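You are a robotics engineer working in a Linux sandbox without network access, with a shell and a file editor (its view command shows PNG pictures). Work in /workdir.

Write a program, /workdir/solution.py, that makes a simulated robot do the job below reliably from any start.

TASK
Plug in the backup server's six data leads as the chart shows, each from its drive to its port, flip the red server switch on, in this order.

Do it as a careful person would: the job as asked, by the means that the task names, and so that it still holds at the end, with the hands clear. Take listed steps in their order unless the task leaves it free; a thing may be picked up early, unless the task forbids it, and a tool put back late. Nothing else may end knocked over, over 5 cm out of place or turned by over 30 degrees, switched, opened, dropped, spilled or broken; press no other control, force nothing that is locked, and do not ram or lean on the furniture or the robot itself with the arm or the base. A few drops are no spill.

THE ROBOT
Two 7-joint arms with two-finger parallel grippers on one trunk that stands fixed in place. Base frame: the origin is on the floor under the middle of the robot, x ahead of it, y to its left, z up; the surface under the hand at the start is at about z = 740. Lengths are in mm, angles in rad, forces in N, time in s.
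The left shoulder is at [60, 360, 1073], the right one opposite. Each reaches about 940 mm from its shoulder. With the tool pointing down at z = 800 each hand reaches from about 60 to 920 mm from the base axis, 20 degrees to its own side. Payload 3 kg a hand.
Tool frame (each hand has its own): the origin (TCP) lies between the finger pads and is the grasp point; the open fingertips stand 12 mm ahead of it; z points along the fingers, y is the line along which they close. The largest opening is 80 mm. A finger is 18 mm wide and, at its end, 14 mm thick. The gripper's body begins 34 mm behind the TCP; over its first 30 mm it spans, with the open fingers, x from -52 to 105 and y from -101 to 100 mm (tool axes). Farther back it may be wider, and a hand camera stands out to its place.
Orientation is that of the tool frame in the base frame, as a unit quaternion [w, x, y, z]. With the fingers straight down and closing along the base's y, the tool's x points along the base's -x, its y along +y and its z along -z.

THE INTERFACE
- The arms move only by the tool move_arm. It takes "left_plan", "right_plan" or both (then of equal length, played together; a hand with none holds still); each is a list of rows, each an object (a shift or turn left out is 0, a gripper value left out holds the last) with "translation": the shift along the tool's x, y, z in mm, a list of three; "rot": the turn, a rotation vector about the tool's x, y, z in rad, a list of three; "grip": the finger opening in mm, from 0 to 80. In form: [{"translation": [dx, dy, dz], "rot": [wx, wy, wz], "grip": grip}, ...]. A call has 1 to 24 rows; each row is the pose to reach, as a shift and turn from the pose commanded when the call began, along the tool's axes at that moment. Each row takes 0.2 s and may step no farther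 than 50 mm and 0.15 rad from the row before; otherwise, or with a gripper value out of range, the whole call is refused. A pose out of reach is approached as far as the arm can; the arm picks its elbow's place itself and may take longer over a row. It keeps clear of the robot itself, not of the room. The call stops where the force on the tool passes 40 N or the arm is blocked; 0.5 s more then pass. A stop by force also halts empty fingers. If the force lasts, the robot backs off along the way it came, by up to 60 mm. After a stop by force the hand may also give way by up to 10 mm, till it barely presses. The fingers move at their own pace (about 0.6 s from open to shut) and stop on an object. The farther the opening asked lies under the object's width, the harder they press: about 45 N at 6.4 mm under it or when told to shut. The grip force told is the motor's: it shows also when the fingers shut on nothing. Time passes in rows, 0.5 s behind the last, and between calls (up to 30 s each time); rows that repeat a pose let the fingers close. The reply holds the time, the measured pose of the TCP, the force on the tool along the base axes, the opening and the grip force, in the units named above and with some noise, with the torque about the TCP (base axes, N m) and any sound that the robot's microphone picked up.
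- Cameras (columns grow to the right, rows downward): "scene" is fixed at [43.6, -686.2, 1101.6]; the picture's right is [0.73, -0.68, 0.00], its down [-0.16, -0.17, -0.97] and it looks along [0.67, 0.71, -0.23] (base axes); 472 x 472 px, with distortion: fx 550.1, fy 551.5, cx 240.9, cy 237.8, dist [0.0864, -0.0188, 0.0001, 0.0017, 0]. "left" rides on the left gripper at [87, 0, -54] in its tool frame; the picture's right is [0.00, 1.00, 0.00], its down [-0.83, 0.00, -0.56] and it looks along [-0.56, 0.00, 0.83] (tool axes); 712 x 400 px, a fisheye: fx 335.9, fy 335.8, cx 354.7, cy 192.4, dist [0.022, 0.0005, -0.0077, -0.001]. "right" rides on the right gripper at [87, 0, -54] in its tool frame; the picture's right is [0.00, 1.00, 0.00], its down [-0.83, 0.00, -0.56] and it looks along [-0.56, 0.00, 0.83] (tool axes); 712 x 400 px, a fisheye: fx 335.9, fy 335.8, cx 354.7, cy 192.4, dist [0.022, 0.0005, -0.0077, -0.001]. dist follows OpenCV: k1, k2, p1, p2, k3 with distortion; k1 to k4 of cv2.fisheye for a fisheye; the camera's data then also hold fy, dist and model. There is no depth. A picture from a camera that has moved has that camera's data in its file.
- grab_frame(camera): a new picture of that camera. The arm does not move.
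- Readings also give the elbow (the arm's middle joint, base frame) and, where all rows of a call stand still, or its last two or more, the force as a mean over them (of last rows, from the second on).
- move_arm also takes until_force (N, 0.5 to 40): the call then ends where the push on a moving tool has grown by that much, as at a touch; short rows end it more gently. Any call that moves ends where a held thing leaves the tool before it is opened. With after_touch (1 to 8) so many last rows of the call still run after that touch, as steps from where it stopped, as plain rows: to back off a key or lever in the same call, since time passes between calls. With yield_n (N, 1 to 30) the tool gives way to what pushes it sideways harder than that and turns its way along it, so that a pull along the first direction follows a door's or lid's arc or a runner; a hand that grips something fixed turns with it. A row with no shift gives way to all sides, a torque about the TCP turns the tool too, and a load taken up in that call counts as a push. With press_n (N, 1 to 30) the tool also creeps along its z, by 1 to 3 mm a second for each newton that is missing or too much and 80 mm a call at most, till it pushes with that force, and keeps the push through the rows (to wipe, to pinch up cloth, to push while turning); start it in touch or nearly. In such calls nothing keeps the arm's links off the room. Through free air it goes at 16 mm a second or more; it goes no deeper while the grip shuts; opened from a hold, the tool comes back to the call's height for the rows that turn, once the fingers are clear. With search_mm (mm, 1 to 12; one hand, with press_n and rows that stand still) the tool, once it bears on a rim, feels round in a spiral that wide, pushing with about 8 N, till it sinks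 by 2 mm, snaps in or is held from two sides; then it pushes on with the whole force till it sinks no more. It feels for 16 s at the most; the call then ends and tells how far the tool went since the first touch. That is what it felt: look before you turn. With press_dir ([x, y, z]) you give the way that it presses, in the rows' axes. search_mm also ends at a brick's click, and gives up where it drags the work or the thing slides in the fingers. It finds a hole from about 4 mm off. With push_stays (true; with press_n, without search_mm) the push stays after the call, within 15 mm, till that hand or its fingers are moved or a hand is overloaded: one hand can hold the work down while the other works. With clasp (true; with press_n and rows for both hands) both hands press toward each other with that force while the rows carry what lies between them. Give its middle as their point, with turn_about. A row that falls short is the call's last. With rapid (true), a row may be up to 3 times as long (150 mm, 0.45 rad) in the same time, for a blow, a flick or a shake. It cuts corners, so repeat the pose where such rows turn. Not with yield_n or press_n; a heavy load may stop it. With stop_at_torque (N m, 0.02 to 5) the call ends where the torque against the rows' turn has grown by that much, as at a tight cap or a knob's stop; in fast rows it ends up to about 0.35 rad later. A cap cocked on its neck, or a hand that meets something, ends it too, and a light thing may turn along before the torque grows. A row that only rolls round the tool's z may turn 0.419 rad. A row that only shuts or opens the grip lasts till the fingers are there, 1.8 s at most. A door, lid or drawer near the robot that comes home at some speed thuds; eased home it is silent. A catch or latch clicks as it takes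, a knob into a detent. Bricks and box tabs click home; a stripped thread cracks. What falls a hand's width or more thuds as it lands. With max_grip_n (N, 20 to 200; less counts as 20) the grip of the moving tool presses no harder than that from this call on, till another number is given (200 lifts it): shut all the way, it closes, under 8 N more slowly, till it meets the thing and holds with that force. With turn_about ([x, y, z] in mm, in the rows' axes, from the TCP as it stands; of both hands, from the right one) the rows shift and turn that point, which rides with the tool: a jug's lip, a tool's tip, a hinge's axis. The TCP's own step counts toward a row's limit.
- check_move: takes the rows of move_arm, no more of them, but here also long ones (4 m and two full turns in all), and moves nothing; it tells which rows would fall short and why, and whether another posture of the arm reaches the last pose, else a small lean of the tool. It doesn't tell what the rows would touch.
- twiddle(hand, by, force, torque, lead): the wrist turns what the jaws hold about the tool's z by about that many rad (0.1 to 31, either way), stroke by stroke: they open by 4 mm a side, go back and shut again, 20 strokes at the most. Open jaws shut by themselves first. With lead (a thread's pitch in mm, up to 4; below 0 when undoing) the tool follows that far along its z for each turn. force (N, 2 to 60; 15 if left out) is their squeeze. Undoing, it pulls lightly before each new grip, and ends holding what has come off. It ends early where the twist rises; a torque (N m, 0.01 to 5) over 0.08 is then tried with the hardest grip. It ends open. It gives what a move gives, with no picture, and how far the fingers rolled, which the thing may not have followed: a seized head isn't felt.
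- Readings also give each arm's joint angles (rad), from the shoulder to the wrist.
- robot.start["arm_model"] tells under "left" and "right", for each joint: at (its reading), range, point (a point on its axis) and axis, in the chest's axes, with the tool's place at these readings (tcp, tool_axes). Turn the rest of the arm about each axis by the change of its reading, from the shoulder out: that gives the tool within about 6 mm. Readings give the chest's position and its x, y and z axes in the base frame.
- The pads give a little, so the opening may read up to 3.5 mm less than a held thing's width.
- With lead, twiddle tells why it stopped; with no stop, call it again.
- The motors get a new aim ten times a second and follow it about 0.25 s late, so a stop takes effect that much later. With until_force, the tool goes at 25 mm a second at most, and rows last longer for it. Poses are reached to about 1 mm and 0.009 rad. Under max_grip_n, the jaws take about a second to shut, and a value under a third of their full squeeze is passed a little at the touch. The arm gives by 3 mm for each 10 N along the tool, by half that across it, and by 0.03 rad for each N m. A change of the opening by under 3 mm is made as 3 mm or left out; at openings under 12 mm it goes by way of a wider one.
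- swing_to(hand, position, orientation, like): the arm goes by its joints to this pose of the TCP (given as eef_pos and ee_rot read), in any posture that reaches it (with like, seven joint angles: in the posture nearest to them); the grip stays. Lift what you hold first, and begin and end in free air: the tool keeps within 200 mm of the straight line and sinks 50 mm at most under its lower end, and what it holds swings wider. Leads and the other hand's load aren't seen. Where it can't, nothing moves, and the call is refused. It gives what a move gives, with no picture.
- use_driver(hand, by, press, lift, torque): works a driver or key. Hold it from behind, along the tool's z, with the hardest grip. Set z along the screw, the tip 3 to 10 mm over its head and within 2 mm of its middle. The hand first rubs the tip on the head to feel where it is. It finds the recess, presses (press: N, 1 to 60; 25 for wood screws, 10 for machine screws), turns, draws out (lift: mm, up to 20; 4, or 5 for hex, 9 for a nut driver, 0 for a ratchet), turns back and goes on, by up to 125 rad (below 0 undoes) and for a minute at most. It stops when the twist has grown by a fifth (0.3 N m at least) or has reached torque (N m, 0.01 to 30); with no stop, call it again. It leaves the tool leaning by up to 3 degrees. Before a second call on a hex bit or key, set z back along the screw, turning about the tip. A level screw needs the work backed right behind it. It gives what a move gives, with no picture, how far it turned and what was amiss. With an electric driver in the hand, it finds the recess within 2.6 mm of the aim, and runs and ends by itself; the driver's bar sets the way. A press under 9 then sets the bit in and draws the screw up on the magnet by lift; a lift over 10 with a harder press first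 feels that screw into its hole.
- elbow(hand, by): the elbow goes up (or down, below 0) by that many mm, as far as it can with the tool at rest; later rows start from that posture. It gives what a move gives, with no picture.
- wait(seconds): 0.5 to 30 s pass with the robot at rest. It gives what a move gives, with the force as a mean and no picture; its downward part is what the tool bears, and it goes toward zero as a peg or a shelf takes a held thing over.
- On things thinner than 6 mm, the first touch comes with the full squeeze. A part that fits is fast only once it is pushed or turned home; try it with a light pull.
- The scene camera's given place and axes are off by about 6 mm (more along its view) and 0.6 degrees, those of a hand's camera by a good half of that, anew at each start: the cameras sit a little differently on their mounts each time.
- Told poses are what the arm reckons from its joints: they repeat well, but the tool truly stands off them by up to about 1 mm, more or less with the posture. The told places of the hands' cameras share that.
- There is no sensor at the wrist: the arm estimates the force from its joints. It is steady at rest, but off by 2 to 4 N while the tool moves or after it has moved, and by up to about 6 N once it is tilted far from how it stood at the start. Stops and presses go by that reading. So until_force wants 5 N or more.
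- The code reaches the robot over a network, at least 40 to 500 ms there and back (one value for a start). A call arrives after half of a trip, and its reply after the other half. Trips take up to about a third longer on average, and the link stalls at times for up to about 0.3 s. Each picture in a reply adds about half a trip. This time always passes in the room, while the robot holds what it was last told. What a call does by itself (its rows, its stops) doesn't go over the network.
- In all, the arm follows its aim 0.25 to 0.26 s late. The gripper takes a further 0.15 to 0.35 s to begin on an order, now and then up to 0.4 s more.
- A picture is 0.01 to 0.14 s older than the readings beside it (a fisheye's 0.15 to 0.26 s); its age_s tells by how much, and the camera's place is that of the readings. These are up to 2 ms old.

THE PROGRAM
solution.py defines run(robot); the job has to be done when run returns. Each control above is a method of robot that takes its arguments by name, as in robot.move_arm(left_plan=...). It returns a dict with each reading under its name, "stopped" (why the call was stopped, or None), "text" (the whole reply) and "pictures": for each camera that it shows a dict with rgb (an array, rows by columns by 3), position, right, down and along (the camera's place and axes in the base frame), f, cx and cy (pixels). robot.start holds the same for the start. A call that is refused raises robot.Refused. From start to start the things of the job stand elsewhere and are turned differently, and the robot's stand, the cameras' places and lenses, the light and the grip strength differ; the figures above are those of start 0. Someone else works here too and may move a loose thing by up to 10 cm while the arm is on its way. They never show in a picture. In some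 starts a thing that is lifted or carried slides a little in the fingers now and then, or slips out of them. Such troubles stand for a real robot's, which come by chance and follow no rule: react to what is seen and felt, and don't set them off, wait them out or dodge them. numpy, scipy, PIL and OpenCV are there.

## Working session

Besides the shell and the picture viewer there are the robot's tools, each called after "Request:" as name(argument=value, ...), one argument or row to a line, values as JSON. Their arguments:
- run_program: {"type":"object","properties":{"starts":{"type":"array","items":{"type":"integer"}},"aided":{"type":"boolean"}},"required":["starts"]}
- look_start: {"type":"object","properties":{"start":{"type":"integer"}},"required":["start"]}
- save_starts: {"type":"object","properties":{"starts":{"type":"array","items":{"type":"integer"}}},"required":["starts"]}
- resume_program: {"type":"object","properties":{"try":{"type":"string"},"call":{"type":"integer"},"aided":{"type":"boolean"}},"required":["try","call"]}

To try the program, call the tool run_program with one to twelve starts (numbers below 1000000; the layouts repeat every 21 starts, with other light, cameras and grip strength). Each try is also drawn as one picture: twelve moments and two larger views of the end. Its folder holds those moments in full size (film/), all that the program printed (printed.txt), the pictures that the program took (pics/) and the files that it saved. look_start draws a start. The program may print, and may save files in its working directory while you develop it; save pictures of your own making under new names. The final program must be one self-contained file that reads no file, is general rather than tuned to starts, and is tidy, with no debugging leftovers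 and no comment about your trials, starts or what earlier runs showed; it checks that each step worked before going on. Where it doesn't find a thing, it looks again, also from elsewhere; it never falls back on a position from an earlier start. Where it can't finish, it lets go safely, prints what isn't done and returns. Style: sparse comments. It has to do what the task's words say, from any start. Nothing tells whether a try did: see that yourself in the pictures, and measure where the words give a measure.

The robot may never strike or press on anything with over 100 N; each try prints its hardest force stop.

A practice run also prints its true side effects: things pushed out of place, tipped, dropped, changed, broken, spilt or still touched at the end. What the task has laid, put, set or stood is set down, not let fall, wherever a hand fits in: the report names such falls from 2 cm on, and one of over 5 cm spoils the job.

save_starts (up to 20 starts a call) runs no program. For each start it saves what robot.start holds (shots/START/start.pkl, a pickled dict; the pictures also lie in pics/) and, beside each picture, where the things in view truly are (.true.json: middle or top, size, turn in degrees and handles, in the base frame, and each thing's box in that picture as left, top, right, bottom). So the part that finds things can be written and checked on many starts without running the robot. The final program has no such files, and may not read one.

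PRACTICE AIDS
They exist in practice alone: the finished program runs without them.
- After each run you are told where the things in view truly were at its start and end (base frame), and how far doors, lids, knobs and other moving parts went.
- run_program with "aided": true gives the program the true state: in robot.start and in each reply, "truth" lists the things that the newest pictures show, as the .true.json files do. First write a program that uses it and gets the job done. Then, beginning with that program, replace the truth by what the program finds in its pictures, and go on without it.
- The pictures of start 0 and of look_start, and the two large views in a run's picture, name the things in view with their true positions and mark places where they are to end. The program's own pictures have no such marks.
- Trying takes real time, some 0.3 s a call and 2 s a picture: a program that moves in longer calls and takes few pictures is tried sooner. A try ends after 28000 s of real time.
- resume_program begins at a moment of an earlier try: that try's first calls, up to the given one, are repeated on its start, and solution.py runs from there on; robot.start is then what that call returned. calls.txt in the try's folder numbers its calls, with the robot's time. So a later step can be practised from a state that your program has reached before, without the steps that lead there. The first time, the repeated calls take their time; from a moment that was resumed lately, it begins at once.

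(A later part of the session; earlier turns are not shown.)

```bash
cd /workdir; cat src/f_lead.py | head -420
```

```text
PROBES = np.array([(0, 0), (2.3, 0), (-2.3, 0), (4.6, 0), (-4.6, 0), (1, 2.5), (-1, -2.5), (7, 0), (-7, 0)])


class End:
    """One end of a lead: its socket, and the heading and grip of the hand that serves it."""

    def __init__(self, server, socket):
        self.server, self.socket = server, socket
        self.seated, self.since = False, 0
        self.serve_from(0)

    def serve_from(self, turned):
        """From the side a plug is gripped by its width, from the front by its thickness."""
        self.wide, self.heading = turned != 0, self.server.yaw + turned
        self.width = 16.4 if self.wide else 11.6
        self.grip = grip_frame(self.wide, (50 if self.wide else 47) * DEG)

    def plug(self, height=-SEAT):
        """The plug upright, with its tip so high over the socket's rim."""
        return self.server.carry(Frame(self.socket + (TIP + height) * Z, np.diag([1.0, -1.0, -1.0])))

    def pose(self):
        return tool_for(self.plug(), self.grip, self.heading)


class Lead:
    """One lead and its way from the table into its sockets, an end in each hand."""

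    def __init__(self, room, colour, drive, port):
        self.room, self.arms, self.server, self.colour = room, room.arms, room.server, colour
        self.driver = "left" if drive < 3 else "right"
        self.porter = OTHER[self.driver]
        self.drive, self.port = End(self.server, DRIVES[drive]), End(self.server, PORTS[port])
        self.ends = {self.driver: self.drive, self.porter: self.port}
        self.spot = np.array([np.clip(self.server(-110, 0, 0)[0], 365, 400), 0, 930])
        self.held = {}
        self.caught = set()
        self.empty = {}
        self.shunned = []
        self.trouble = "it does not show in its sockets"

    @property
    def done(self):
        return self.drive.seated and self.port.seated

    def choose_side(self, others):
        """Serve the drive from the side, unless the chart, the arm's reach or another plug forbids it."""
        drive, out = self.drive, OUT[self.driver]
        drive.serve_from(outward(self.driver))
        crowded = any(lead.drive.seated and out * (lead.drive.socket - drive.socket)[1] > 0 for lead in others)
        p, R = drive.pose()
        if crowded or gap((p, R), self.room.chart, CHART_BOXES) < 6 or not self.arms.reaches(self.driver, (p + [8, 0, 140], R)):
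            drive.serve_from(0)

    def ready(self, hand, play=8.5):
        """Whether a hand holds its plug so that it can be put in."""
        end = self.ends[hand]
        if hand not in self.caught or hand not in self.arms.gripped or abs(self.arms.width(hand) - end.width) > 1.4:
            return False
        off = end.grip.inner(self.held[hand])
        return -4 < off.origin[2] < 7 and np.linalg.norm(off.origin[:2]) < play and off.R[2, 2] > np.cos(10 * DEG)

    def on_table(self, view):
        """The lead's plugs that a picture shows on the table, with how sure each is."""
        screens = ((self.server, SERVER_BOXES), (self.room.chart, CHART_BOXES), (self.arms.tool_of(view), FINGER_BOXES))

        def allowed(places):
            free = (places[..., 0] > 300) & (places[..., 0] < 900) & (abs(places[..., 1]) < 640)
            return free & ~np.any([hidden(view.pos, places, *screen) for screen in screens], 0)

        return [(share, plug) for share, plug in lying_plugs(view, self.colour, allowed) if share > 0.5]

    def best_pick(self, plugs, hands=HANDS, sure=0.0):
        """The (hand, pose, plug) that is surest and leaves the most room, or None."""
        options = []
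        for share, plug in plugs:
            axis = unit(plug.R[:, 2] * [1, 1, 0])
            share -= 0.1 * sum(np.linalg.norm(plug.origin - place) < 15 for place in self.shunned)
            for roll, skew in ((0, 0), (-4, 0), (4, 0), (0, -22), (0, 22)) if share > sure else ():
                R = turn(axis * roll * DEG) @ attitude(np.arctan2(-axis[1], -axis[0]) + skew * DEG)
                pose = plug.origin * [1, 1, 0] + (TABLE + 6) * Z - R[:, 2] * (9 + abs(roll) / 4), R
                room = self.room.clearance(pose)
                for hand in hands:
                    side = np.clip(OUT[hand] * self.server.local(plug.origin)[1], -100, 100)
                    way = np.linalg.norm((pose[0] - self.arms.aim[hand][0])[:2])
                    wrist = spread_of(hand, R) - bearing(hand, pose[0]) / DEG
                    if room > 3 and side > -100 and -112 < wrist < 200:
                        cost = abs(roll) + abs(skew) + min(way, 30) / 4
                        options.append((60 * share + min(room, 15) + side / 10 - cost, hand, pose, plug))
        for _, hand, pose, plug in sorted(options, key=lambda o: -o[0]):
            if self.arms.reaches(hand, (pose[0] + 80 * Z, pose[1]), pose):
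                return hand, pose, plug
        return None

    def search(self):
        plugs = [found for hand in HANDS for found in self.on_table(self.arms.look(hand))]
        for x, y in ((400, 350), (420, 80), (680, 400)):
            for hand in HANDS:
                choice = self.best_pick(plugs, sure=0.8)
                if choice:
                    return choice
                target = np.array([x, y * OUT[hand], TABLE])
                plugs += self.on_table(self.room.view_from(hand, target + [-90, 0, 320], target, straight=False))
                self.room.park(hand)
        choice = self.best_pick(plugs, sure=0.4)
        if choice is None:
            raise Setback(f"no {self.colour} plug was found within reach")
        return choice

    def take(self, hand, pose, plug, least=9.5, most=18.2):
        """Close the last bit of the way and grip; tells whether the hand has something of the right width."""
        arms = self.arms
        arms.move(hand, pose, step=12, rest=1, until_force=12, must=False)
        if np.linalg.norm(arms.pose(hand)[0] - pose[0]) < 4 and least < arms.shut(hand) < most:
            self.held[hand] = Frame(*pose).inner(plug)
            self.caught.discard(hand)
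            return True
        arms.open(hand, 26)
        return False

    def pick(self):
        """Take one of the plugs off the table: by its body, or by its tail where the fingers have no room."""
        arms = self.arms
        self.room.park(*HANDS)
        hand, pose, plug = self.search()
        arms.swing(hand, (pose[0] * [1, 1, 0] + 1040 * Z, pose[1]), grip=25)
        for height in (80, 80, 120, 80):
            arms.move(hand, (pose[0] + height * Z, pose[1]), rest=2)
            near = [found for found in self.on_table(arms.look(hand)) if np.linalg.norm(found[1].origin - plug.origin) < 130]
            before, seen = pose, self.best_pick(near, [hand], 0.4)
            if seen:
                _, pose, plug = seen
                if np.linalg.norm(pose[0] - before[0]) < 12:
                    break
        p, R = pose
        arms.move(hand, (p + 22 * Z, R), step=30)
        if self.take(hand, pose, plug):
            return
        tail = p - 28 * plug.R[:, 2] * [1, 1, 0] - 1.5 * Z
        if seen and self.room.clearance((tail, R)) > 3:
            arms.move(hand, (p + 22 * Z, R), step=15)
            arms.move(hand, (tail + 22 * Z, R), grip=15, rest=2)
            if self.take(hand, (tail, R), plug, 1, 8):
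                return
        self.shunned.append(plug.origin)
        raise Setback(f"the {self.colour} plug was not taken")

    def hang_pose(self, hand):
        """Where a hand must be for the lead's other plug to hang at the spot."""
        R = attitude(outward(hand))
        drop = 355 if lean_of(self.held[hand]) > 70 * DEG else 320
        return self.spot + 67 * R[:, 0] + drop * Z, R

    def hoist(self, hand):
        """Lift the lead till it hangs free, and bring it to the spot past the server."""
        arms = self.arms
        (p, R), top = arms.aim[hand], self.hang_pose(hand)
        halfway = blend(hand, (p, R), top, 0.5)[1]
        if p[2] < 800:
            y = OUT[hand] * np.clip(OUT[hand] * p[1], max(240 + OUT[hand] * self.server.origin[1], 200), 400)
            beside = np.array([self.spot[0], y, 0])
            arms.move(hand, (p + 60 * Z + 50 * R[:, 0], R), (beside + 1050 * Z, halfway), (beside + top[0][2] * Z, top[1]), step=30)
        elif p[2] < 1150:
            arms.move(hand, (p + 60 * Z - 30 * X, R), (np.array([min(p[0], 580), p[1], top[0][2]]), halfway), step=25)
        away = arms.aim[hand][0] - self.spot
        if np.linalg.norm(away[:2]) > 120 or abs(arms.aim[hand][0] - top[0])[2] > 30:
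            arms.move(hand, top, step=20)

    def circle(self, hand):
        """Three pictures of the spot."""
        eyes = [self.spot + 195 * attitude(outward(hand, degrees))[:, 0] + 55 * Z for degrees in (146, 123, 100)]
        return [self.room.view_from(hand, eye, self.spot + 10 * Z, straight=False) for eye in eyes]

    def hanging(self, hand):
        """The hanging plug, the bend of its cord, and the pictures that show it with their edges."""
        arms, holder = self.arms, OTHER[hand]
        if self.colour == "white" and hand not in self.empty:
            pose = arms.aim[holder]
            arms.shift(holder, 200 * OUT[holder] * Y, step=25)
            self.empty[hand] = self.circle(hand)
            arms.move(holder, pose, step=20, rest=12)
        for enough in (0.68, 0.62, 0.5):
            views = self.circle(hand)
            if self.colour == "white":
                masks = [(view, change_map(view, before)) for view, before in zip(views, self.empty[hand])]
            else:
                masks = [(view, hue_map(view.rgb, self.colour)) for view in views]
            edges = [(view, edge_map(view, self.colour)) for view in views]
            plug, shares = hanging_plug(masks, edges, self.spot, (60, 60, 48))
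            if shares.min() > enough and shares.mean() > enough + 0.09:
                return plug, cord_bend(masks, plug), edges
        self.empty.clear()
        raise Setback(f"the hanging {self.colour} plug was not seen")

    def twist_for(self, hand, plug, bend, reluctance):
        """How the holder should turn the hanging plug: to face the other hand, with the cord bending away from it."""
        grip, holder = self.ends[hand].grip, OTHER[hand]
        options = []
        for sign in (1, -1):
            R = plug.R @ np.diag([sign, sign, 1]) @ grip.R.T
            toward = max(grip_axes(R, grip)[0] @ bend + abs(R[:, 1] @ bend) / 6 - 1, 0)
            for degrees in np.arange(-355, 360, 5):
                facing = spread_of(hand, turn(Z * degrees * DEG) @ R)
                holding = spread_of(holder, self.arms.aim[holder][1]) - OUT[holder] * degrees
                if 95 < facing < 145 and -68 < holding < 245:
                    strain = abs(facing - 117) / 15 + max(holding - 215, -45 - holding, 0) / 15
                    options.append((toward + strain + reluctance * (degrees != 0) + abs(degrees) / 200, degrees * DEG))
        return min(options)[1]

    def present(self, hand):
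        """Have the holder bring the hanging plug to the spot, turned to suit this hand."""
        arms, holder = self.arms, OTHER[hand]
        for reluctance in (2, 4, 7, 12, 20):
            plug, bend, sights = self.hanging(hand)
            twist = self.twist_for(hand, plug, bend, reluctance)
            if twist == 0 and np.linalg.norm(plug.origin - self.spot) < 35:
                return plug, sights
            p, R = arms.aim[holder]
            path = []
            # A little lift on the way makes the plug follow the cord's twist.
            for s in np.linspace(0, 1, int(abs(twist) / 0.13) + 5):
                spin = turn(Z * twist * s)
                place = plug.origin + s * (self.spot - plug.origin) + spin @ (p - plug.origin)
                path.append((np.minimum(place, [np.inf, np.inf, 1300]) + 25 * (1 - s) * Z, spin @ R))
            arms.move(holder, *path, rest=8, must=False)
        raise Setback(f"the {self.colour} plug would not hang to suit")

    def catch(self, hand):
        """Take the plug that hangs from the other hand."""
        arms, grip = self.arms, self.ends[hand].grip
        arms.swing(hand, (self.spot + [30, 200 * OUT[hand], 80], attitude(outward(hand, 120), 35 * DEG)), grip=50)
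        plug, sights = self.present(hand)
        p, R = tool_for(plug, grip, outward(hand, 120))
        arms.swing(hand, (p + 45 * grip_axes(R, grip)[0], R), rest=0)
        view = arms.look(hand)
        plug, _ = fit_plug(sights + [(view, edge_map(view, self.colour))], plug, [3, 3, 3, 0.1, 0.1, 0.2], (4, 3, 2, 2))
        for _ in range(3):
            p, R = tool_for(plug, grip, outward(hand, 120))
            arms.move(hand, (p, R), step=12, rest=3)
            plug = self.between_fingers(hand, plug)
            self.held[hand] = Frame(*arms.pose(hand)).inner(plug)
            off = grip_axes(np.eye(3), grip) @ (self.held[hand].origin - grip.origin)
            if off[0] > -3.5 and abs(off[2]) < 2:
                break
        if off[0] < -6 or arms.shut(hand) < 1:
            arms.open(hand, 50)
            arms.shift(hand, 60 * grip_axes(R, grip)[0], step=20)
            raise Setback(f"the hanging {self.colour} plug was missed")
        self.caught.add(hand)
        self.inspect(hand)

    def between_fingers(self, hand, plug):
        view = self.arms.look(hand)
        image = edge_map(view, self.colour)
        ray, axes = unit(plug.origin - view.pos), grip_axes(self.arms.aim[hand][1], self.ends[hand].grip)
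        shifts = lattice(np.arange(-4, 19, 2), np.arange(-5, 5.1, 0.5), np.arange(-6, 4.1, 0.5)) @ [ray, axes[1], axes[2]]
        return fit_plug([(view, image)], slide_plug(view, image, plug, shifts), [2, 2, 2, 0.02, 0.02, 0.02], (3, 2, 2))[0]

    def inspect(self, hand):
        """See how the plug sits in the fingers."""
        view = self.arms.look(hand)
        image, tool, wide = edge_map(view, self.colour), self.arms.tool_of(view), self.ends[hand].wide
        plug = tool.carry(Frame(self.held[hand].origin * [1, 0, 1], grip_frame(wide, lean_of(self.held[hand])).R))

        def clear_of_pads(points):
            x, y, z = tool.local(points).T
            return (abs(y) < 4) | ((z + 54) / (87 - x) > 66 / 78 + 0.02)

        ray, axes = unit(plug.origin - view.pos), grip_axes(tool.R, self.held[hand])
        shifts = lattice([0], np.arange(-1, 1.1, 0.5), np.arange(-8, 8.1, 0.5)) @ [ray, axes[1], axes[2]]
        spread = [0.6, 1.5, 2, 0.02, 0.01, 0.01] if wide else [1.5, 0.6, 2, 0.01, 0.02, 0.01]
        plug, _ = fit_plug([(view, image)], slide_plug(view, image, plug, shifts, clear_of_pads), spread, (4, 3, 2, 2), clear_of_pads)
        self.held[hand] = tool.inner(plug)
        return view

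    def abreast(self, hand):
        return self.spot + [0, 110 * OUT[hand], 160], attitude(outward(hand), 25 * DEG)

    def come_abreast(self):
        """Bring the hands side by side, with the lead slack between them."""
        upper = max(HANDS, key=lambda h: self.arms.aim[h][0][2])
        p, R = self.hang_pose(upper)
        if self.arms.aim[upper][0][2] > 1200:
            self.arms.move(upper, (p - 50 * Z, R))
        self.arms.travel({h: [self.abreast(h)] for h in HANDS}, step=25)

    def let_hang(self, hand):
        """With both ends held: bring one hand under the other and let its plug go."""
        arms, holder = self.arms, OTHER[hand]
        if arms.aim[hand][0][2] > arms.aim[holder][0][2] - 200:
            self.come_abreast()
            low = self.spot + 25 * Z, attitude(outward(hand, 105), np.clip(lean_of(self.held[hand]), LEAN, 70 * DEG))
            arms.travel({hand: [low], holder: [self.hang_pose(holder)]}, step=25)
        arms.open(hand, 50)
        arms.move(hand, (self.spot + [30, 130 * OUT[hand], 30], attitude(outward(hand, 110), LEAN)), step=30)

    def fetch(self):
        """Get each end into its hand, in the grip that its socket needs."""
        for _ in range(10):
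            holders = sorted(self.arms.gripped, key=lambda h: self.arms.aim[h][0][2])
            unready = [h for h in holders if not self.ready(h, 6)]
            if not holders:
                self.pick()
            elif len(holders) == 1:
                self.hoist(holders[0])
                self.catch(OTHER[holders[0]])
            elif unready:
                self.let_hang(unready[0])
            else:
                return
        raise Setback(f"the {self.colour} plugs could not be gripped well")

    def over(self, hand, height, shift=0.0):
        """The hand's pose that has the tip of its plug so high over the socket."""
        end = self.ends[hand]
        return tool_for(end.plug(height).nudged(shift, 0 * Z), self.held[hand], end.heading)

    def aside(self):
        """Where the port's hand waits while the other is at the drive."""
        return self.server(70, self.drive.socket[1] + 200 * OUT[self.porter], 1040), attitude(outward(self.porter))

    def to_drive(self):
        arms, driver = self.arms, self.driver
        self.come_abreast()
        high = self.over(driver, 130)
        upright = high[0], attitude(outward(driver), 20 * DEG)
        if self.drive.wide and arms.reaches(driver, upright):
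            high = upright
        arms.travel({driver: [high], self.porter: [self.aside()]}, step=30, rest=1)
        self.room.follow([arms.look(h) for h in HANDS])
        arms.move(driver, self.over(driver, 100), self.over(driver, 20), step=25, rest=2)

    def to_port(self):
        arms, hand, front = self.arms, self.porter, self.server.R[:, 0]
        arms.move(hand, (self.over(hand, 210)[0] - 70 * front, attitude(self.port.heading, 10 * DEG)), step=30, rest=1)
        self.room.follow([arms.look(hand)])
        arms.move(hand, self.over(hand, 70, -70 * front), step=30)
        arms.move(hand, self.over(hand, 20), step=15, rest=2)

    def depth(self, hand):
        tip = Frame(*self.arms.pose(hand))(self.held[hand](TIP * Z))
        return (self.ends[hand].socket - self.server.local(tip))[2]

    def press(self, hand, sway=0.0, rock=0.0):
        """Push the plug down, swaying it sideways or rocking it about its tip; tells whether it snapped in."""
        arms, since = self.arms, len(self.arms.sounds)
        rows = [{"translation": [0, sway * side, 0], "rot": [0, rock * min(1, (i + 1) / 3), 0]}
                for i, side in enumerate((0.5, 1, 1, 0, -1, -1, 0, 0))]
        options = {"press_n": 30, "turn_about": self.held[hand](TIP * Z).tolist()} if rock else {"press_n": 25}
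        arms.call("move_arm", **{hand + "_plan": rows}, press_dir=(-arms.aim[hand][1][2]).tolist(), **options)
        arms.settle(hand)
        return arms.heard("snap", since)

    def port_offset(self, view):
        """Where the picture that shows the plug has its port: along and across the line of sight."""
        server, count = refit_server([view], self.server)
        off = (server(self.port.socket) - self.server(self.port.socket)) @ attitude(self.port.heading)[:, :2]
        return off * [0.5, 1] * (count >= 50)

    def seat(self, hand):
        """Press the plug home from where it hovers; tells whether it snapped in."""
        free = self.arms.force(hand)
        snapped = self.press(hand) or self.depth(hand) < 14 and self.press(hand, sway=2.5 if hand == self.driver else 1.5)
        for rock in (-5, 10, -15):
            if not snapped and 2 < self.depth(hand) < 14 and not self.arms.read["stopped"]:
                snapped = self.press(hand, rock=rock * DEG)
        self.arms.shift(hand, (self.arms.force(hand) - free) * [0.2, 0.2, 0.45], rest=1, must=False)
        self.arms.settle(hand)
        return snapped

    def insert(self, hand):
        """Try for the socket's mouth, mainly along the line of sight, where the plug's place is least sure."""
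        arms, end = self.arms, self.ends[hand]
        kind = hand, end.wide, end is self.port
        for probe in self.room.bias.get(kind, 0) + PROBES:
            view = self.inspect(hand)
            if not self.ready(hand):
                break
            shift = attitude(end.heading)[:, :2] @ (probe + self.port_offset(view) if end is self.port else probe)
            arms.move(hand, self.over(hand, 8, shift), self.over(hand, 2, shift), step=8, rest=2)
            end.seated, end.since = self.seat(hand), len(arms.sounds)
            if end.seated:
                self.room.bias[kind] = 0.7 * probe
                return self.leave(hand)
            astray = self.depth(hand) > 14
            p, R = arms.aim[hand]
            arms.move(hand, (p + (15 + max(self.depth(hand), 0)) * Z, R), self.over(hand, 20), step=8, rest=2)
            if astray:
                break
        self.caught.discard(hand)
        raise Setback(f"the {self.colour} plug did not go in")

    def rise(self, hand, clear):
        """Take an empty hand up by way of a clear place, dodging any lead that hooks on to it."""
        arms, R = self.arms, self.arms.aim[hand][1]
        back, side = -R[:, 2] * [1, 1, 0], R[:, 1]
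        for dodge in (0 * Z, 70 * back, 50 * side + 30 * back, -50 * side + 30 * back, -40 * back):
            start = clear + dodge
            if dodge.any() and self.room.clearance((start, R)) < 5:
                continue
            top = start + max(1070 - start[2], 0) * (Z + 0.1 * back)
            arms.move(hand, (clear, R), (start, R), (top, R), step=25, until_force=11, must=False)
            if not arms.read["stopped"]:
                break
        self.room.park(hand)

    def leave(self, hand):
        """Let go of a seated plug and draw back from it."""
        arms, end = self.arms, self.ends[hand]
        arms.open(hand, end.width + 14)
        arms.settle(hand)
        p, R = arms.aim[hand]
        self.rise(hand, p + 35 * Z if end.wide else p - 45 * R[:, 2])

    def unplug(self, hand):
        """Pull the only seated plug out again, so that the other end can be caught as it hangs."""
        arms, end = self.arms, self.ends[hand]
        if OTHER[hand] in arms.gripped:
            arms.move(OTHER[hand], self.aside(), step=30)
        end.seated = self.shown(end, self.room.overview(hand))
```

```bash
cd /workdir; cat src/f_lead.py | tail -n +421; cat src/z_main.py
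```

```text
        if not end.seated:
            return
        p, R = end.pose()
        arms.swing(hand, ((p - 60 * R[:, 2]) * [1, 1, 0] + 1050 * Z, attitude(heading_of(R), 15 * DEG)), grip=end.width + 14)
        arms.move(hand, (p - 45 * R[:, 2], R), step=35)
        if not self.take(hand, (p, R), end.plug()):
            raise Setback(f"the seated {self.colour} plug was not taken")
        since = len(arms.sounds)
        end.seated = not (arms.shift(hand, 30 * Z, step=3, must=False) or arms.heard("pop", since))
        if end.seated:
            raise Setback(f"the {self.colour} plug would not come out")
        arms.shift(hand, 60 * Z, step=20)

    def withdraw(self):
        """Get both hands up into free air after a setback."""
        arms = self.arms
        for hand in HANDS:
            p, R = arms.aim[hand]
            if hand in arms.gripped and self.ends[hand].seated:
                self.leave(hand)
            elif hand not in arms.gripped:
                self.rise(hand, p - 40 * R[:, 2] * (p[2] < 1000))
            elif 800 < p[2] < 930:
                arms.move(hand, (p * [1, 1, 0] + 930 * Z, R), step=25, must=False)

    def set_down(self):
        """Lay what the hands still hold on the table in front of the server."""
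        arms = self.arms
        holders = list(arms.gripped)
        arms.gripped = {}
        places = {h: np.array([max(self.server(-130, 0, 0)[0], 350), self.server.origin[1] + 130 * OUT[h], 0]) for h in holders}
        if holders:
            arms.travel({h: [(places[h] + 1000 * Z, attitude(outward(h), 30 * DEG))] for h in holders}, step=25, must=False)
            arms.travel({h: [(places[h] + (TABLE + 25) * Z, arms.aim[h][1])] for h in holders}, step=20, until_force=10, must=False)
        for hand in holders:
            arms.open(hand, 50)
        self.withdraw()

    def shown(self, end, views):
        """Whether the pictures between them show the plug all the way down in its socket."""
        plug, covers = end.plug(), []
        for view in views:
            if self.colour == "white":
                image = np.clip(view.rgb.min(2) / 30 - 1.5, 0, 1) * (view.rgb.min(2) > 0.65 * view.rgb.max(2))
            else:
                image = hue_map(view.rgb, self.colour)
            toward = unit((view.pos - plug.origin) * [1, 1, 0])
            bands = [lattice([7], [-3, 0, 3], [z - 1.5, z + 1.5]) @ [toward, np.cross(Z, toward), Z] for z in (-7, 0, 7)]
            covers.append([sample(image, view.project(plug.origin + band)).mean() for band in bands])
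        return np.max(covers, 0).min() > (0.45 if self.arms.heard("pop", end.since) else 0.15)

    def connect(self, others):
        """Seat both ends, from whatever state the lead is in."""
        self.choose_side(others)
        for attempt in range(6):
            try:
                if attempt:
                    self.withdraw()
                if self.port.seated and not self.drive.seated:
                    self.unplug(self.porter)
                if self.drive.seated and not self.port.seated and not self.ready(self.porter):
                    self.unplug(self.driver)
                if not self.drive.seated:
                    self.fetch()
                    self.to_drive()
                    self.insert(self.driver)
                if not self.port.seated:
                    self.to_port()
                    self.insert(self.porter)
                return
            except Setback as why:
                self.trouble = why
        self.set_down()


def plug_in(room):
    """Connect the leads from the middle drives outward and check them; gives those that are not in."""
    rows = sorted(room.survey(), key=lambda row: (2, 3, 1, 0, 4, 5).index(row[1]))
    leads = missing = [Lead(room, *row) for row in rows]
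    for _ in range(3):
        for lead in missing:
            lead.connect(leads)
        progress = any(lead.done for lead in missing)
        views = room.overview(*HANDS)
        for lead in leads:
            for end in lead.ends.values():
                end.seated = end.seated and lead.shown(end, views)
        missing = [lead for lead in leads if not lead.done]
        if not missing or not progress:
            break
    return missing


def run(robot):
    room = Room(robot)
    try:
        missing = plug_in(room)
        for lead in missing:
            print(f"Not done: the {lead.colour} lead is not plugged in: {lead.trouble}.")
        if missing:
            print("Not done: the switch was left off.")
        elif room.switch_on():
            print("All six leads are plugged in, and the server is on.")
        else:
            print("Not done: the leads are plugged in, but the switch did not come on.")
    except Setback as why:
        print(f"Not done: {why}. The leads may be incomplete, and the server is not known to be on.")
```

```bash
cd /workdir; sed -n 296,425p runs/028_start13/log.txt | cut -c1-200; echo ...; sed -n 1290,1420p runs/028_start13/log.txt | grep -E "stopped|SETBACK|thud|LEAD|leant|crack" | cut -c1-330
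```

```text
 438.2 yhanging move r p[ 480  -54 1005] hd146 ln43 w50.4 F[ 2 -1 -1] el[ 201 -311 1363] q[ 0.2  0.2  0.2  2.   0.6  1.4 -2.4] 
 439.6 yhanging swin r p[ 453  -81 1005] hd123 ln43 w50.4 F[ 0 -2  0] el[ 133 -330 1390] q[ 0.2 -0.   0.2  2.3  0.8  1.2 -2.2] 
 440.4 yhanging move r p[ 453  -81 1005] hd123 ln43 w50.4 F[ 0 -2  0] el[ 134 -330 1390] q[ 0.2 -0.   0.2  2.3  0.8  1.2 -2.2] 
 441.8 yhanging swin r p[ 416  -95 1005] hd100 ln43 w50.4 F[ 0 -1 -1] el[  64 -367 1399] q[ 0.5 -0.3 -0.1  2.6  1.   0.8 -2. ] 
 442.5 yhanging move r p[ 416  -95 1005] hd100 ln43 w50.4 F[ 0 -1 -1] el[  65 -366 1399] q[ 0.5 -0.3 -0.1  2.6  1.   0.8 -2. ] 
   # shares [0.98, 0.97, 0.78] d[ 0.5 -0.7 -0.8] yaw-0 tilt13/14
   # HANG 82 [-1. -2. -1.] d[ 0.5 -0.7 -0.8] yaw-0 tilt13/14 bend [-15.  -3.   3.]
   # TWIST 0
 444.6 ycatch swin r p[423 -45 936] hd117 ln48 w50.4 F[ 1 -3 -1] el[ 183 -316 1372] q[ 0.1  0.2  0.3  2.3  0.9  1.1 -2.1] 
 445.4 ycatch move r p[423 -45 936] hd117 ln48 w50.4 F[ 1 -3  0] el[ 182 -316 1373] q[ 0.1  0.2  0.3  2.3  0.9  1.1 -2.1] 
 447.8 ycatch move r p[402  -6 936] hd117 ln49 w50.4 F[ 1 -2 -1] el[ 182 -310 1372] q[ 0.1  0.2  0.5  2.3  0.9  1.  -2. ] 
   # AROUND 84 moved [ 1.7 -0.   0.2] d[ 1.2 -2.2 -1. ] yaw0 tilt13/14
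 449.9 ycatch move r p[402  -6 936] hd117 ln49 w12.0 F[ 1 -2 -1] el[ 182 -310 1372] q[ 0.1  0.2  0.5  2.3  0.9  1.  -2. ] 
   # HELD 85 right off [ 1.4  0.1 -0.6] lean 47 w 12.0 True d[ 2.2 -3.4 -0.9] yaw0 tilt13/14
 453.0 yto_drive move l p[ 400   67 1199] hd-90 ln0 w16.2 F[ 0 -1 -1] el[ -23  294 1382] q[-0.2 -0.5  0.7  2.1  0.3  1.4 -1.1] 
 455.2 yto_drive move l p[ 400  110 1090] hd-90 ln25 w16.2 F[0 0 1] el[ -48  318 1378] q[-0.  -0.6  0.5  2.6  0.8  1.  -1.6] 
 455.2 yto_drive move r p[ 400 -110 1090] hd90 ln25 w12.0 F[-1  0  0] el[ -48 -319 1378] q[-0.  -0.6  0.5  2.6  0.8  1.  -1.5] 
   # REACH False left [ 807.   -8. 1017.] left hand would fall short: row 1 (row 1: the arm is stretched; short by 9.0 mm and 0.0 rad; no clear posture reaches the last pose from here; it does with th
 459.2 yto_drive move l p[ 807   -8 1017] hd-92 ln50 w16.2 F[-2  0  0] el[ 360  299 1187] q[ 0.1  1.   0.4  1.   0.5  1.1 -1.5] 
 459.2 yto_drive move r p[ 733 -210 1040] hd90 ln0 w12.0 F[-1  1  0] el[ 281 -355 1313] q[-0.1  0.5  0.5  1.5 -0.2  1.2 -1.2] 
   # FOLLOW 87 n 269 d [ 3.5 -4.2  1.3] [ 3.6 -2.4  1.3] yaw -0.74 MOVED [ 3.3 -2.4  0. ]
 462.6 yto_drive move l p[811 -12 907] hd-93 ln50 w16.2 F[-1  0 -1] el[ 374  290 1128] q[ 0.1  1.2  0.4  0.9  0.5  1.  -1.6] 
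   # HELD 88 left off [ 0.3 -1.1  0.6] lean 50 w 16.2 True d[-0.7 -1.5 -0.3] yaw1 tilt0/0
 464.2 yinsert move l p[811 -12 889] hd-93 ln50 w16.2 F[-1  0 -1] el[ 376  289 1118] q[ 0.1  1.2  0.4  0.9  0.5  1.  -1.6] 
 466.4 ypress move l p[811 -12 886] hd-92 ln50 w16.2 F[-12   4  25] el[ 376  289 1114] q[ 0.1  1.2  0.4  0.9  0.5  1.  -1.7] 
   # PRESS left {} False depth 0.7
 468.5 ypress move l p[813 -12 886] hd-92 ln50 w16.2 F[-7  2 25] el[ 376  288 1112] q[ 0.1  1.2  0.5  0.8  0.5  1.  -1.7] 
   # PRESS left {'sway': 2.5} False depth 0.8
 469.5 yinsert move l p[812 -11 886] hd-92 ln50 w16.2 F[2 0 8] el[ 376  290 1117] q[ 0.1  1.2  0.5  0.9  0.5  1.  -1.7] 
 471.0 yinsert move l p[808 -14 902] hd-92 ln50 w16.2 F[ 0  0 -2] el[ 374  290 1128] q[ 0.1  1.2  0.4  0.9  0.5  1.  -1.6] 
   # HELD 89 left off [ 0.2 -1.7  0.6] lean 50 w 16.2 True d[-0.4 -1.1 -0.9] yaw1 tilt1/1
 472.7 yinsert move l p[809 -12 885] hd-92 ln50 w16.2 F[-1  0  2] el[ 376  290 1119] q[ 0.1  1.2  0.5  0.9  0.5  1.  -1.6] 
 474.9 ypress move l p[809 -12 877] hd-93 ln50 w16.2 F[-7  1 24] el[ 377  290 1112] q[ 0.1  1.2  0.5  0.9  0.5  1.  -1.7] heard: snap
   # PRESS left {} True depth 9.9
 475.8 yinsert move l p[809 -12 877] hd-92 ln50 w16.2 F[ 4 -3  8] el[ 376  291 1115] q[ 0.1  1.2  0.5  0.9  0.5  0.9 -1.7] 
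 477.6 yleave move l p[809 -12 877] hd-92 ln50 w30.3 F[0 0 0] el[ 376  291 1115] q[ 0.1  1.2  0.5  0.9  0.5  0.9 -1.7] 
 486.1 yrise move l p[ 809   -1 1064] hd-92 ln50 w30.3 F[-1  0 -2] el[ 359  301 1189] q[ 0.1  1.   0.5  0.9  0.5  1.2 -1.5] 
 489.3 yrise swin l p[ 470  349 1070] hd0 ln8 w30.3 F[ 1 -1  1] el[  35  360 1399] q[ 0.  -0.3  0.   2.4  0.   1.2  0. ] 
 492.5 yto_port move r p[ 596  -88 1018] hd-2 ln10 w12.0 F[0 0 2] el[ 179 -314 1374] q[ 0.1  0.2  0.4  2.1 -0.2  0.8  0.6] 
   # FOLLOW 90 n 391 d [-1.7  1.9 -0.1] [-1.7  1.3 -0.1] yaw 0.23 
 495.5 yto_port move r p[596 -88 878] hd-2 ln47 w12.0 F[-1  2  0] el[ 300 -424 1285] q[-0.6  0.7  1.1  2.2 -2.1  0.9  2.1] 
 497.6 yto_port move r p[666 -90 828] hd-2 ln47 w12.0 F[-3  1  1] el[ 343 -420 1225] q[-0.4  0.9  0.9  2.  -2.2  0.8  2. ] 
   # HELD 91 right off [ 1.5 -0.  -0.4] lean 47 w 12.0 True d[-3.   0.4 -1.4] yaw-0 tilt0/0
   # PORT [0.4 1.1]
 499.4 yinsert move r p[666 -90 810] hd-2 ln47 w12.0 F[-2  2  2] el[ 349 -417 1213] q[-0.4  1.   0.9  2.  -2.2  0.9  2. ] 
 501.5 ypress move r p[666 -89 807] hd-2 ln48 w12.0 F[-5 -3 23] el[ 351 -415 1212] q[-0.4  1.   0.9  2.  -2.3  0.9  2. ] 
   # PRESS right {} False depth 0.5
 503.6 ypress move r p[666 -89 807] hd-2 ln48 w12.0 F[-5 -4 25] el[ 351 -415 1212] q[-0.4  1.   0.9  2.  -2.3  0.9  2. ] 
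   # PRESS right {'sway': 1.5} False depth 0.6
 504.6 yinsert move r p[665 -90 807] hd-2 ln47 w12.0 F[-2  0  2] el[ 351 -422 1207] q[-0.4  1.   0.9  2.  -2.3  0.9  2. ] 
 506.1 yinsert move r p[666 -91 829] hd-2 ln48 w12.0 F[-2  0  2] el[ 344 -425 1221] q[-0.5  0.9  1.   2.  -2.2  0.9  2. ] 
   # HELD 92 right off [ 1.5 -0.2 -0.5] lean 47 w 12.0 True d[-3.  -0.  -1.5] yaw1 tilt0/1
   # PORT [0.5 1.1]
 507.9 yinsert move r p[664 -90 811] hd-2 ln48 w12.0 F[-2  0  1] el[ 351 -430 1204] q[-0.5  1.   1.   2.  -2.3  0.9  2. ] 
 510.0 ypress move r p[663 -89 798] hd-2 ln48 w12.0 F[-6 -1 20] el[ 355 -427 1197] q[-0.4  1.   1.   2.  -2.3  0.9  2. ] heard: snap
   # PRESS right {} True depth 9.8
 511.0 yinsert move r p[663 -89 798] hd-2 ln48 w12.0 F[-2  2 -1] el[ 355 -433 1191] q[-0.5  1.   1.   2.  -2.3  0.9  2. ] 
 512.5 yleave move r p[663 -90 799] hd-2 ln48 w26.1 F[-1  2  2] el[ 355 -434 1192] q[-0.5  1.   1.   2.  -2.3  0.9  2. ] 
 524.7 yrise move r p[ 612  -89 1070] hd-2 ln48 w26.1 F[-3  2  0] el[ 237 -477 1321] q[-1.   0.7  1.7  2.2 -1.7  1.   1.6] 
 526.3 yrise elbo r p[ 612  -88 1070] hd-2 ln48 w26.1 F[-2  2  1] el[ 154 -349 1386] q[-0.9  0.1  1.4  2.2 -1.4  0.4  1.6] right hand out of reach, approached as far as the arm can: row 1
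 529.4 yrise swin r p[ 470 -420 1070] hd-0 ln8 w26.1 F[0 0 0] el[  39 -357 1399] q[-0.1 -0.3 -0.   2.4 -0.   1.2 -0.1] 
   # LEAD red
 530.2 rpick swin l p[ 470  350 1070] hd0 ln8 w30.3 F[ 0 -1  0] el[  35  360 1399] q[ 0.  -0.3  0.   2.4  0.   1.2  0. ] 
 530.9 rpick swin r p[ 470 -420 1070] hd-0 ln8 w26.1 F[0 0 1] el[  40 -357 1399] q[-0.1 -0.3  0.   2.4 -0.   1.2 -0.1] 
   # TABLE 93 [(0.99, [519.0, 163.0], 'd[-0.1 -0.1  0. ] yaw1 tilt90/90'), (0.99, [496.0, 121.0], 'd[-0.2  0.1  0. ] yaw1 tilt90/90'), (0.5, [529.0, 155.0], 'd[10.  -8.  -0.1] yaw-21 tilt90/90')]
   # TABLE 94 [(0.91, [496.0, 121.0], 'd[-0.1  0.   0.2] yaw-1 tilt90/90'), (0.89, [519.0, 163.0], 'd[0.  0.4 0.1] yaw-2 tilt90/90'), (0.5, [592.0, 46.0], 'd[ 96.4 -75.7  -0.1] yaw-27 tilt90/90')]
 535.1 rpick swin l p[ 520  164 1040] hd-28 ln0 w30.3 F[0 0 1] el[ 104  341 1396] q[ 0.4 -0.1  0.   2.3  0.   1.  -0.1] 
 537.0 rpick move l p[ 519  162 1040] hd-28 ln0 w25.2 F[0 0 1] el[ 104  340 1396] q[ 0.4 -0.1  0.   2.3  0.   1.  -0.1] 
 539.0 rpick move l p[519 163 835] hd-28 ln0 w25.2 F[-1 -2  1] el[ 217  295 1352] q[ 0.4  0.3  0.   2.4 -0.   0.4 -0.1] 
   # TABLE 95 [(0.97, [496.0, 121.0], 'd[-0.5  0.3  0.2] yaw1 tilt90/90'), (0.9, [519.0, 163.0], 'd[-0.6  0.2  0.6] yaw0 tilt90/90')]
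 541.0 rpick move l p[519 163 777] hd-28 ln0 w25.2 F[ 0 -1  1] el[ 256  280 1322] q[ 0.4  0.4  0.   2.4 -0.   0.3 -0.1] 
 542.6 rpick move l p[519 163 755] hd-28 ln0 w25.2 F[0 0 0] el[ 269  274 1308] q[ 0.4  0.5  0.   2.4 -0.   0.3 -0.1] 
 544.2 rpick move l p[519 163 755] hd-28 ln0 w15.9 F[0 0 0] el[ 270  274 1308] q[ 0.4  0.5  0.   2.4 -0.   0.3 -0.1] 
 548.7 rhoist move l p[ 399  199 1280] hd-90 ln1 w16.2 F[  0  -4 -18] el[ -16  411 1386] q[ 0.5 -0.5 -0.1  2.1 -0.   1.6 -1.1] 
 550.7 rhoist move l p[ 400   67 1284] hd-90 ln0 w16.2 F[1 0 0] el[  37  366 1399] q[ 0.6 -0.3  0.1  1.9  0.   1.6 -0.9] 
 554.3 rcatch swin r p[ 430 -200 1010] hd120 ln35 w26.1 F[ 0 -1  1] el[  68 -360 1399] q[ 0.2 -0.2 -0.   2.5  0.6  1.2 -2.3] 
 555.4 rcatch move r p[ 430 -200 1010] hd120 ln35 w50.1 F[ 0 -1  0] el[  69 -360 1399] q[ 0.2 -0.2 -0.   2.5  0.6  1.2 -2.3] 
 557.2 rhanging swin r p[ 480  -53 1005] hd146 ln43 w50.1 F[ 1 -2 -1] el[ 201 -311 1364] q[ 0.2  0.2  0.2  2.   0.6  1.4 -2.4] 
 557.9 rhanging move r p[ 480  -54 1005] hd146 ln43 w50.1 F[ 1 -2 -1] el[ 201 -311 1364] q[ 0.2  0.2  0.2  2.   0.6  1.4 -2.4] 
 559.3 rhanging swin r p[ 452  -81 1005] hd123 ln43 w50.1 F[ 2 -2  0] el[ 132 -330 1390] q[ 0.2 -0.   0.2  2.3  0.8  1.2 -2.2] 
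 560.0 rhanging move r p[ 452  -81 1004] hd123 ln43 w50.1 F[ 2 -1  0] el[ 133 -330 1390] q[ 0.2 -0.   0.2  2.3  0.8  1.2 -2.2] 
 561.5 rhanging swin r p[ 416  -95 1005] hd100 ln43 w50.1 F[ 0  0 -1] el[  65 -367 1399] q[ 0.6 -0.3 -0.1  2.6  1.   0.8 -2. ] 
 562.2 rhanging move r p[ 417  -95 1005] hd100 ln43 w50.1 F[ 0  0 -1] el[  65 -367 1399] q[ 0.6 -0.3 -0.1  2.6  1.   0.8 -2. ] 
   # shares [0.39, 0.43, 0.63] d[ -96.6 -106.9   35.6] yaw11 tilt89/14
 564.7 rhanging swin r p[ 480  -54 1005] hd146 ln43 w50.1 F[ 2 -1  0] el[ 202 -311 1363] q[ 0.2  0.2  0.2  2.   0.6  1.4 -2.4] 
 565.4 rhanging move r p[ 480  -54 1005] hd146 ln43 w50.1 F[ 2 -1 -1] el[ 202 -311 1363] q[ 0.2  0.2  0.2  2.   0.6  1.4 -2.4] 
 566.8 rhanging swin r p[ 452  -81 1005] hd123 ln43 w50.1 F[ 2 -1 -1] el[ 133 -330 1390] q[ 0.2 -0.   0.2  2.3  0.8  1.2 -2.2] 
 567.5 rhanging move r p[ 452  -81 1005] hd123 ln43 w50.1 F[ 2 -1 -1] el[ 133 -330 1390] q[ 0.2 -0.   0.2  2.3  0.8  1.2 -2.2] 
 569.0 rhanging swin r p[ 417  -95 1004] hd100 ln43 w50.1 F[-1 -1 -1] el[  65 -366 1399] q[ 0.5 -0.2 -0.1  2.6  1.   0.8 -2. ] 
 569.7 rhanging move r p[ 417  -95 1005] hd100 ln43 w50.1 F[-1 -1 -1] el[  66 -366 1399] q[ 0.5 -0.2 -0.1  2.6  1.   0.8 -2. ] 
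   # shares [0.53, 0.56, 0.65] d[ -69.2 -127.1   36.5] yaw-42 tilt84/14
 572.1 rhanging swin r p[ 480  -54 1005] hd146 ln43 w50.1 F[ 0 -1  0] el[ 201 -311 1363] q[ 0.2  0.2  0.2  2.   0.6  1.4 -2.4] 
 572.9 rhanging move r p[ 480  -54 1005] hd146 ln43 w50.1 F[ 0 -1 -1] el[ 201 -311 1363] q[ 0.2  0.2  0.2  2.   0.6  1.4 -2.4] 
 574.3 rhanging swin r p[ 452  -81 1006] hd123 ln43 w50.1 F[ 1 -2 -1] el[ 132 -330 1390] q[ 0.2 -0.   0.2  2.3  0.8  1.2 -2.2] 
 575.0 rhanging move r p[ 452  -81 1005] hd123 ln43 w50.1 F[ 1 -2 -1] el[ 133 -330 1390] q[ 0.2 -0.   0.2  2.3  0.8  1.2 -2.2] 
 576.4 rhanging swin r p[ 417  -94 1005] hd100 ln43 w50.1 F[1 0 0] el[  65 -367 1399] q[ 0.5 -0.3 -0.1  2.6  1.   0.8 -2. ] 
 577.2 rhanging move r p[ 417  -94 1005] hd100 ln43 w50.1 F[1 0 0] el[  65 -366 1399] q[ 0.5 -0.2 -0.1  2.6  1.   0.8 -2. ] 
   # shares [0.49, 0.49, 0.63] d[ -69.  -133.2   36.6] yaw-43 tilt86/14
   # SETBACK hanging the hanging red plug was not seen
 581.4 rrise move r p[ 417  -99 1070] hd100 ln43 w50.1 F[-1  0 -1] el[  29 -386 1397] q[ 0.5 -0.4 -0.1  2.6  0.9  1.  -1.9] 
 584.5 rrise swin r p[ 470 -421 1070] hd0 ln8 w50.1 F[0 0 1] el[  39 -360 1399] q[-0.1 -0.3 -0.   2.4 -0.   1.2 -0.1] 
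 588.1 rcatch swin r p[ 430 -200 1010] hd120 ln35 w50.1 F[-1 -2 -1] el[  68 -360 1399] q[ 0.2 -0.2 -0.   2.5  0.6  1.2 -2.3] 
 588.9 rcatch move r p[ 430 -200 1010] hd120 ln35 w50.1 F[-1 -2 -1] el[  68 -360 1400] q[ 0.2 -0.2 -0.   2.5  0.6  1.2 -2.3] 
 590.4 rhanging swin r p[ 480  -54 1005] hd146 ln43 w50.1 F[ 2 -2 -1] el[ 201 -311 1363] q[ 0.2  0.2  0.2  2.   0.6  1.4 -2.4] 
 591.2 rhanging move r p[ 480  -54 1005] hd146 ln43 w50.1 F[ 1 -2 -2] el[ 200 -311 1364] q[ 0.2  0.2  0.2  2.   0.6  1.4 -2.4] 
 592.6 rhanging swin r p[ 452  -80 1005] hd123 ln43 w50.1 F[ 0 -1 -1] el[ 133 -330 1390] q[ 0.2 -0.   0.2  2.3  0.8  1.2 -2.2] 
 593.3 rhanging move r p[ 452  -80 1005] hd123 ln43 w50.1 F[ 0  0 -2] el[ 133 -330 1390] q[ 0.2 -0.   0.2  2.3  0.8  1.2 -2.2] 
 594.7 rhanging swin r p[ 417  -95 1005] hd100 ln43 w50.1 F[ 0  0 -1] el[  65 -367 1399] q[ 0.5 -0.3 -0.1  2.6  1.   0.8 -2. ] 
 595.5 rhanging move r p[ 417  -95 1005] hd100 ln43 w50.1 F[ 0  0 -1] el[  65 -366 1399] q[ 0.5 -0.3 -0.1  2.6  1.   0.8 -2. ] 
   # shares [0.56, 0.57, 0.57] d[ -68.8 -128.3   36.7] yaw-39 tilt85/14
 597.9 rhanging swin r p[ 480  -54 1005] hd146 ln43 w50.1 F[ 1 -1  0] el[ 201 -311 1363] q[ 0.2  0.2  0.2  2.   0.6  1.4 -2.4] 
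 598.7 rhanging move r p[ 480  -54 1005] hd146 ln43 w50.1 F[ 1 -1  0] el[ 201 -311 1363] q[ 0.2  0.2  0.2  2.   0.6  1.4 -2.4] 
 600.0 rhanging swin r p[ 452  -81 1005] hd123 ln43 w50.1 F[-1 -1 -2] el[ 133 -330 1390] q[ 0.2 -0.   0.2  2.3  0.8  1.2 -2.2] 
 600.8 rhanging move r p[ 452  -81 1005] hd123 ln43 w50.1 F[ 0 -1 -2] el[ 133 -330 1390] q[ 0.2 -0.   0.2  2.3  0.8  1.2 -2.2] 
 602.2 rhanging swin r p[ 417  -95 1005] hd100 ln43 w50.1 F[ 2 -1 -1] el[  66 -367 1399] q[ 0.6 -0.2 -0.1  2.6  1.   0.8 -2. ] 
 603.0 rhanging move r p[ 417  -95 1005] hd100 ln43 w50.1 F[ 1 -1 -1] el[  66 -366 1399] q[ 0.6 -0.2 -0.1  2.6  1.   0.8 -2. ] 
   # shares [0.48, 0.62, 0.57] d[ -69.1 -126.3   36.5] yaw-40 tilt84/14
 605.4 rhanging swin r p[ 480  -54 1005] hd146 ln43 w50.1 F[ 1 -3  0] el[ 202 -312 1363] q[ 0.2  0.2  0.2  2.   0.6  1.4 -2.4] 
 606.1 rhanging move r p[ 480  -53 1005] hd146 ln43 w50.1 F[ 1 -2  0] el[ 202 -312 1363] q[ 0.2  0.2  0.2  2.   0.6  1.4 -2.4] 
 607.5 rhanging swin r p[ 452  -81 1005] hd123 ln43 w50.1 F[ 1 -1 -1] el[ 134 -330 1390] q[ 0.2 -0.   0.2  2.3  0.8  1.2 -2.2] 
 608.3 rhanging move r p[ 453  -81 1005] hd123 ln43 w50.1 F[ 1 -1 -1] el[ 135 -330 1390] q[ 0.2 -0.   0.2  2.3  0.8  1.2 -2.2] 
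 609.7 rhanging swin r p[ 417  -95 1005] hd100 ln43 w50.1 F[ 1 -1 -1] el[  65 -366 1399] q[ 0.5 -0.3 -0.1  2.6  1.   0.8 -2. ] 
 610.5 rhanging move r p[ 417  -95 1005] hd100 ln43 w50.1 F[ 1 -1 -1] el[  65 -366 1399] q[ 0.5 -0.2 -0.1  2.6  1.   0.8 -2. ] 
   # shares [0.44, 0.53, 0.45] d[ -72.3 -130.7   36. ] yaw-64 tilt82/14
   # SETBACK hanging the hanging red plug was not seen
 614.8 rrise move r p[ 417  -99 1070] hd100 ln43 w50.1 F[ 0  1 -2] el[  29 -386 1397] q[ 0.5 -0.4 -0.1  2.6  0.9  1.  -1.9] 
 617.9 rrise swin r p[ 470 -421 1070] hd-0 ln8 w50.1 F[0 0 0] el[  39 -359 1399] q[-0.1 -0.3 -0.   2.4 -0.   1.2 -0.1] 
 621.5 rcatch swin r p[ 430 -200 1010] hd120 ln35 w50.1 F[ 0 -1  0] el[  67 -358 1400] q[ 0.2 -0.2  0.   2.5  0.6  1.2 -2.3] 
 622.2 rcatch move r p[ 430 -200 1010] hd120 ln35 w50.1 F[ 0 -1  0] el[  67 -358 1400] q[ 0.2 -0.2  0.   2.5  0.6  1.2 -2.3] 
 624.0 rhanging swin r p[ 480  -54 1004] hd146 ln43 w50.1 F[ 2 -1  0] el[ 202 -311 1363] q[ 0.2  0.2  0.2  2.   0.6  1.4 -2.4] 
...
1732.8 ypick move l p[607 108 930] hd81 ln0 w24.9 F[-1 -2  2] el[ 215  263 1344] q[ 0.7  0.3 -0.3  2.   0.1  0.8  1.8] stops so far: 8, the hardest at 50 N | stopped in row 5 (left hand): the force on the tool passed its limit at 40 N (the readings are from after the stop); the commanded pose is now the measured one
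   # SETBACK pick a move ended early: stopped in row 5 (left hand): the force on the tool passed its limit at 40 N (the readings are from after the stop); the commanded pose is now the measured one
1782.5 ypick swin l p[ 389  542 1042] hd3 ln6 w24.9 F[ 0 -2  1] el[   9  323 1394] q[-0.5 -0.4  0.1  2.6 -0.1  1.1 -0.4] heard: crack | stops so far: 9, the hardest at 50 N | stopped (left hand): the force on the tool passed its limit at 40 N (the readings are from after the stop); the commanded pose is now the measured one
   # SETBACK pick a swing ended early: stopped (left hand): the force on the tool passed its limit at 40 N (the readings are from after the stop); the commanded pose is now the measured one
1824.8 ypick swin l p[ 399  530 1044] hd7 ln1 w24.9 F[ 0 -2 -1] el[  -6  331 1392] q[-0.4 -0.5 -0.   2.6 -0.   1.  -0.3] stops so far: 10, the hardest at 50 N | stopped (left hand): the force on the tool passed its limit at 40 N (the readings are from after the stop); the commanded pose is now the measured one
   # SETBACK pick a swing ended early: stopped (left hand): the force on the tool passed its limit at 40 N (the readings are from after the stop); the commanded pose is now the measured one
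1868.9 ypick move l p[ 378  549 1012] hd10 ln0 w24.9 F[-2 -2  4] el[  -2  326 1392] q[-0.5 -0.5 -0.   2.7 -0.   0.9 -0.3] stops so far: 11, the hardest at 50 N | stopped in row 3 (left hand): the force on the tool passed its limit at 48 N (the readings are from after the stop); the commanded pose is now the measured one
   # SETBACK pick a move ended early: stopped in row 3 (left hand): the force on the tool passed its limit at 48 N (the readings are from after the stop); the commanded pose is now the measured one
```

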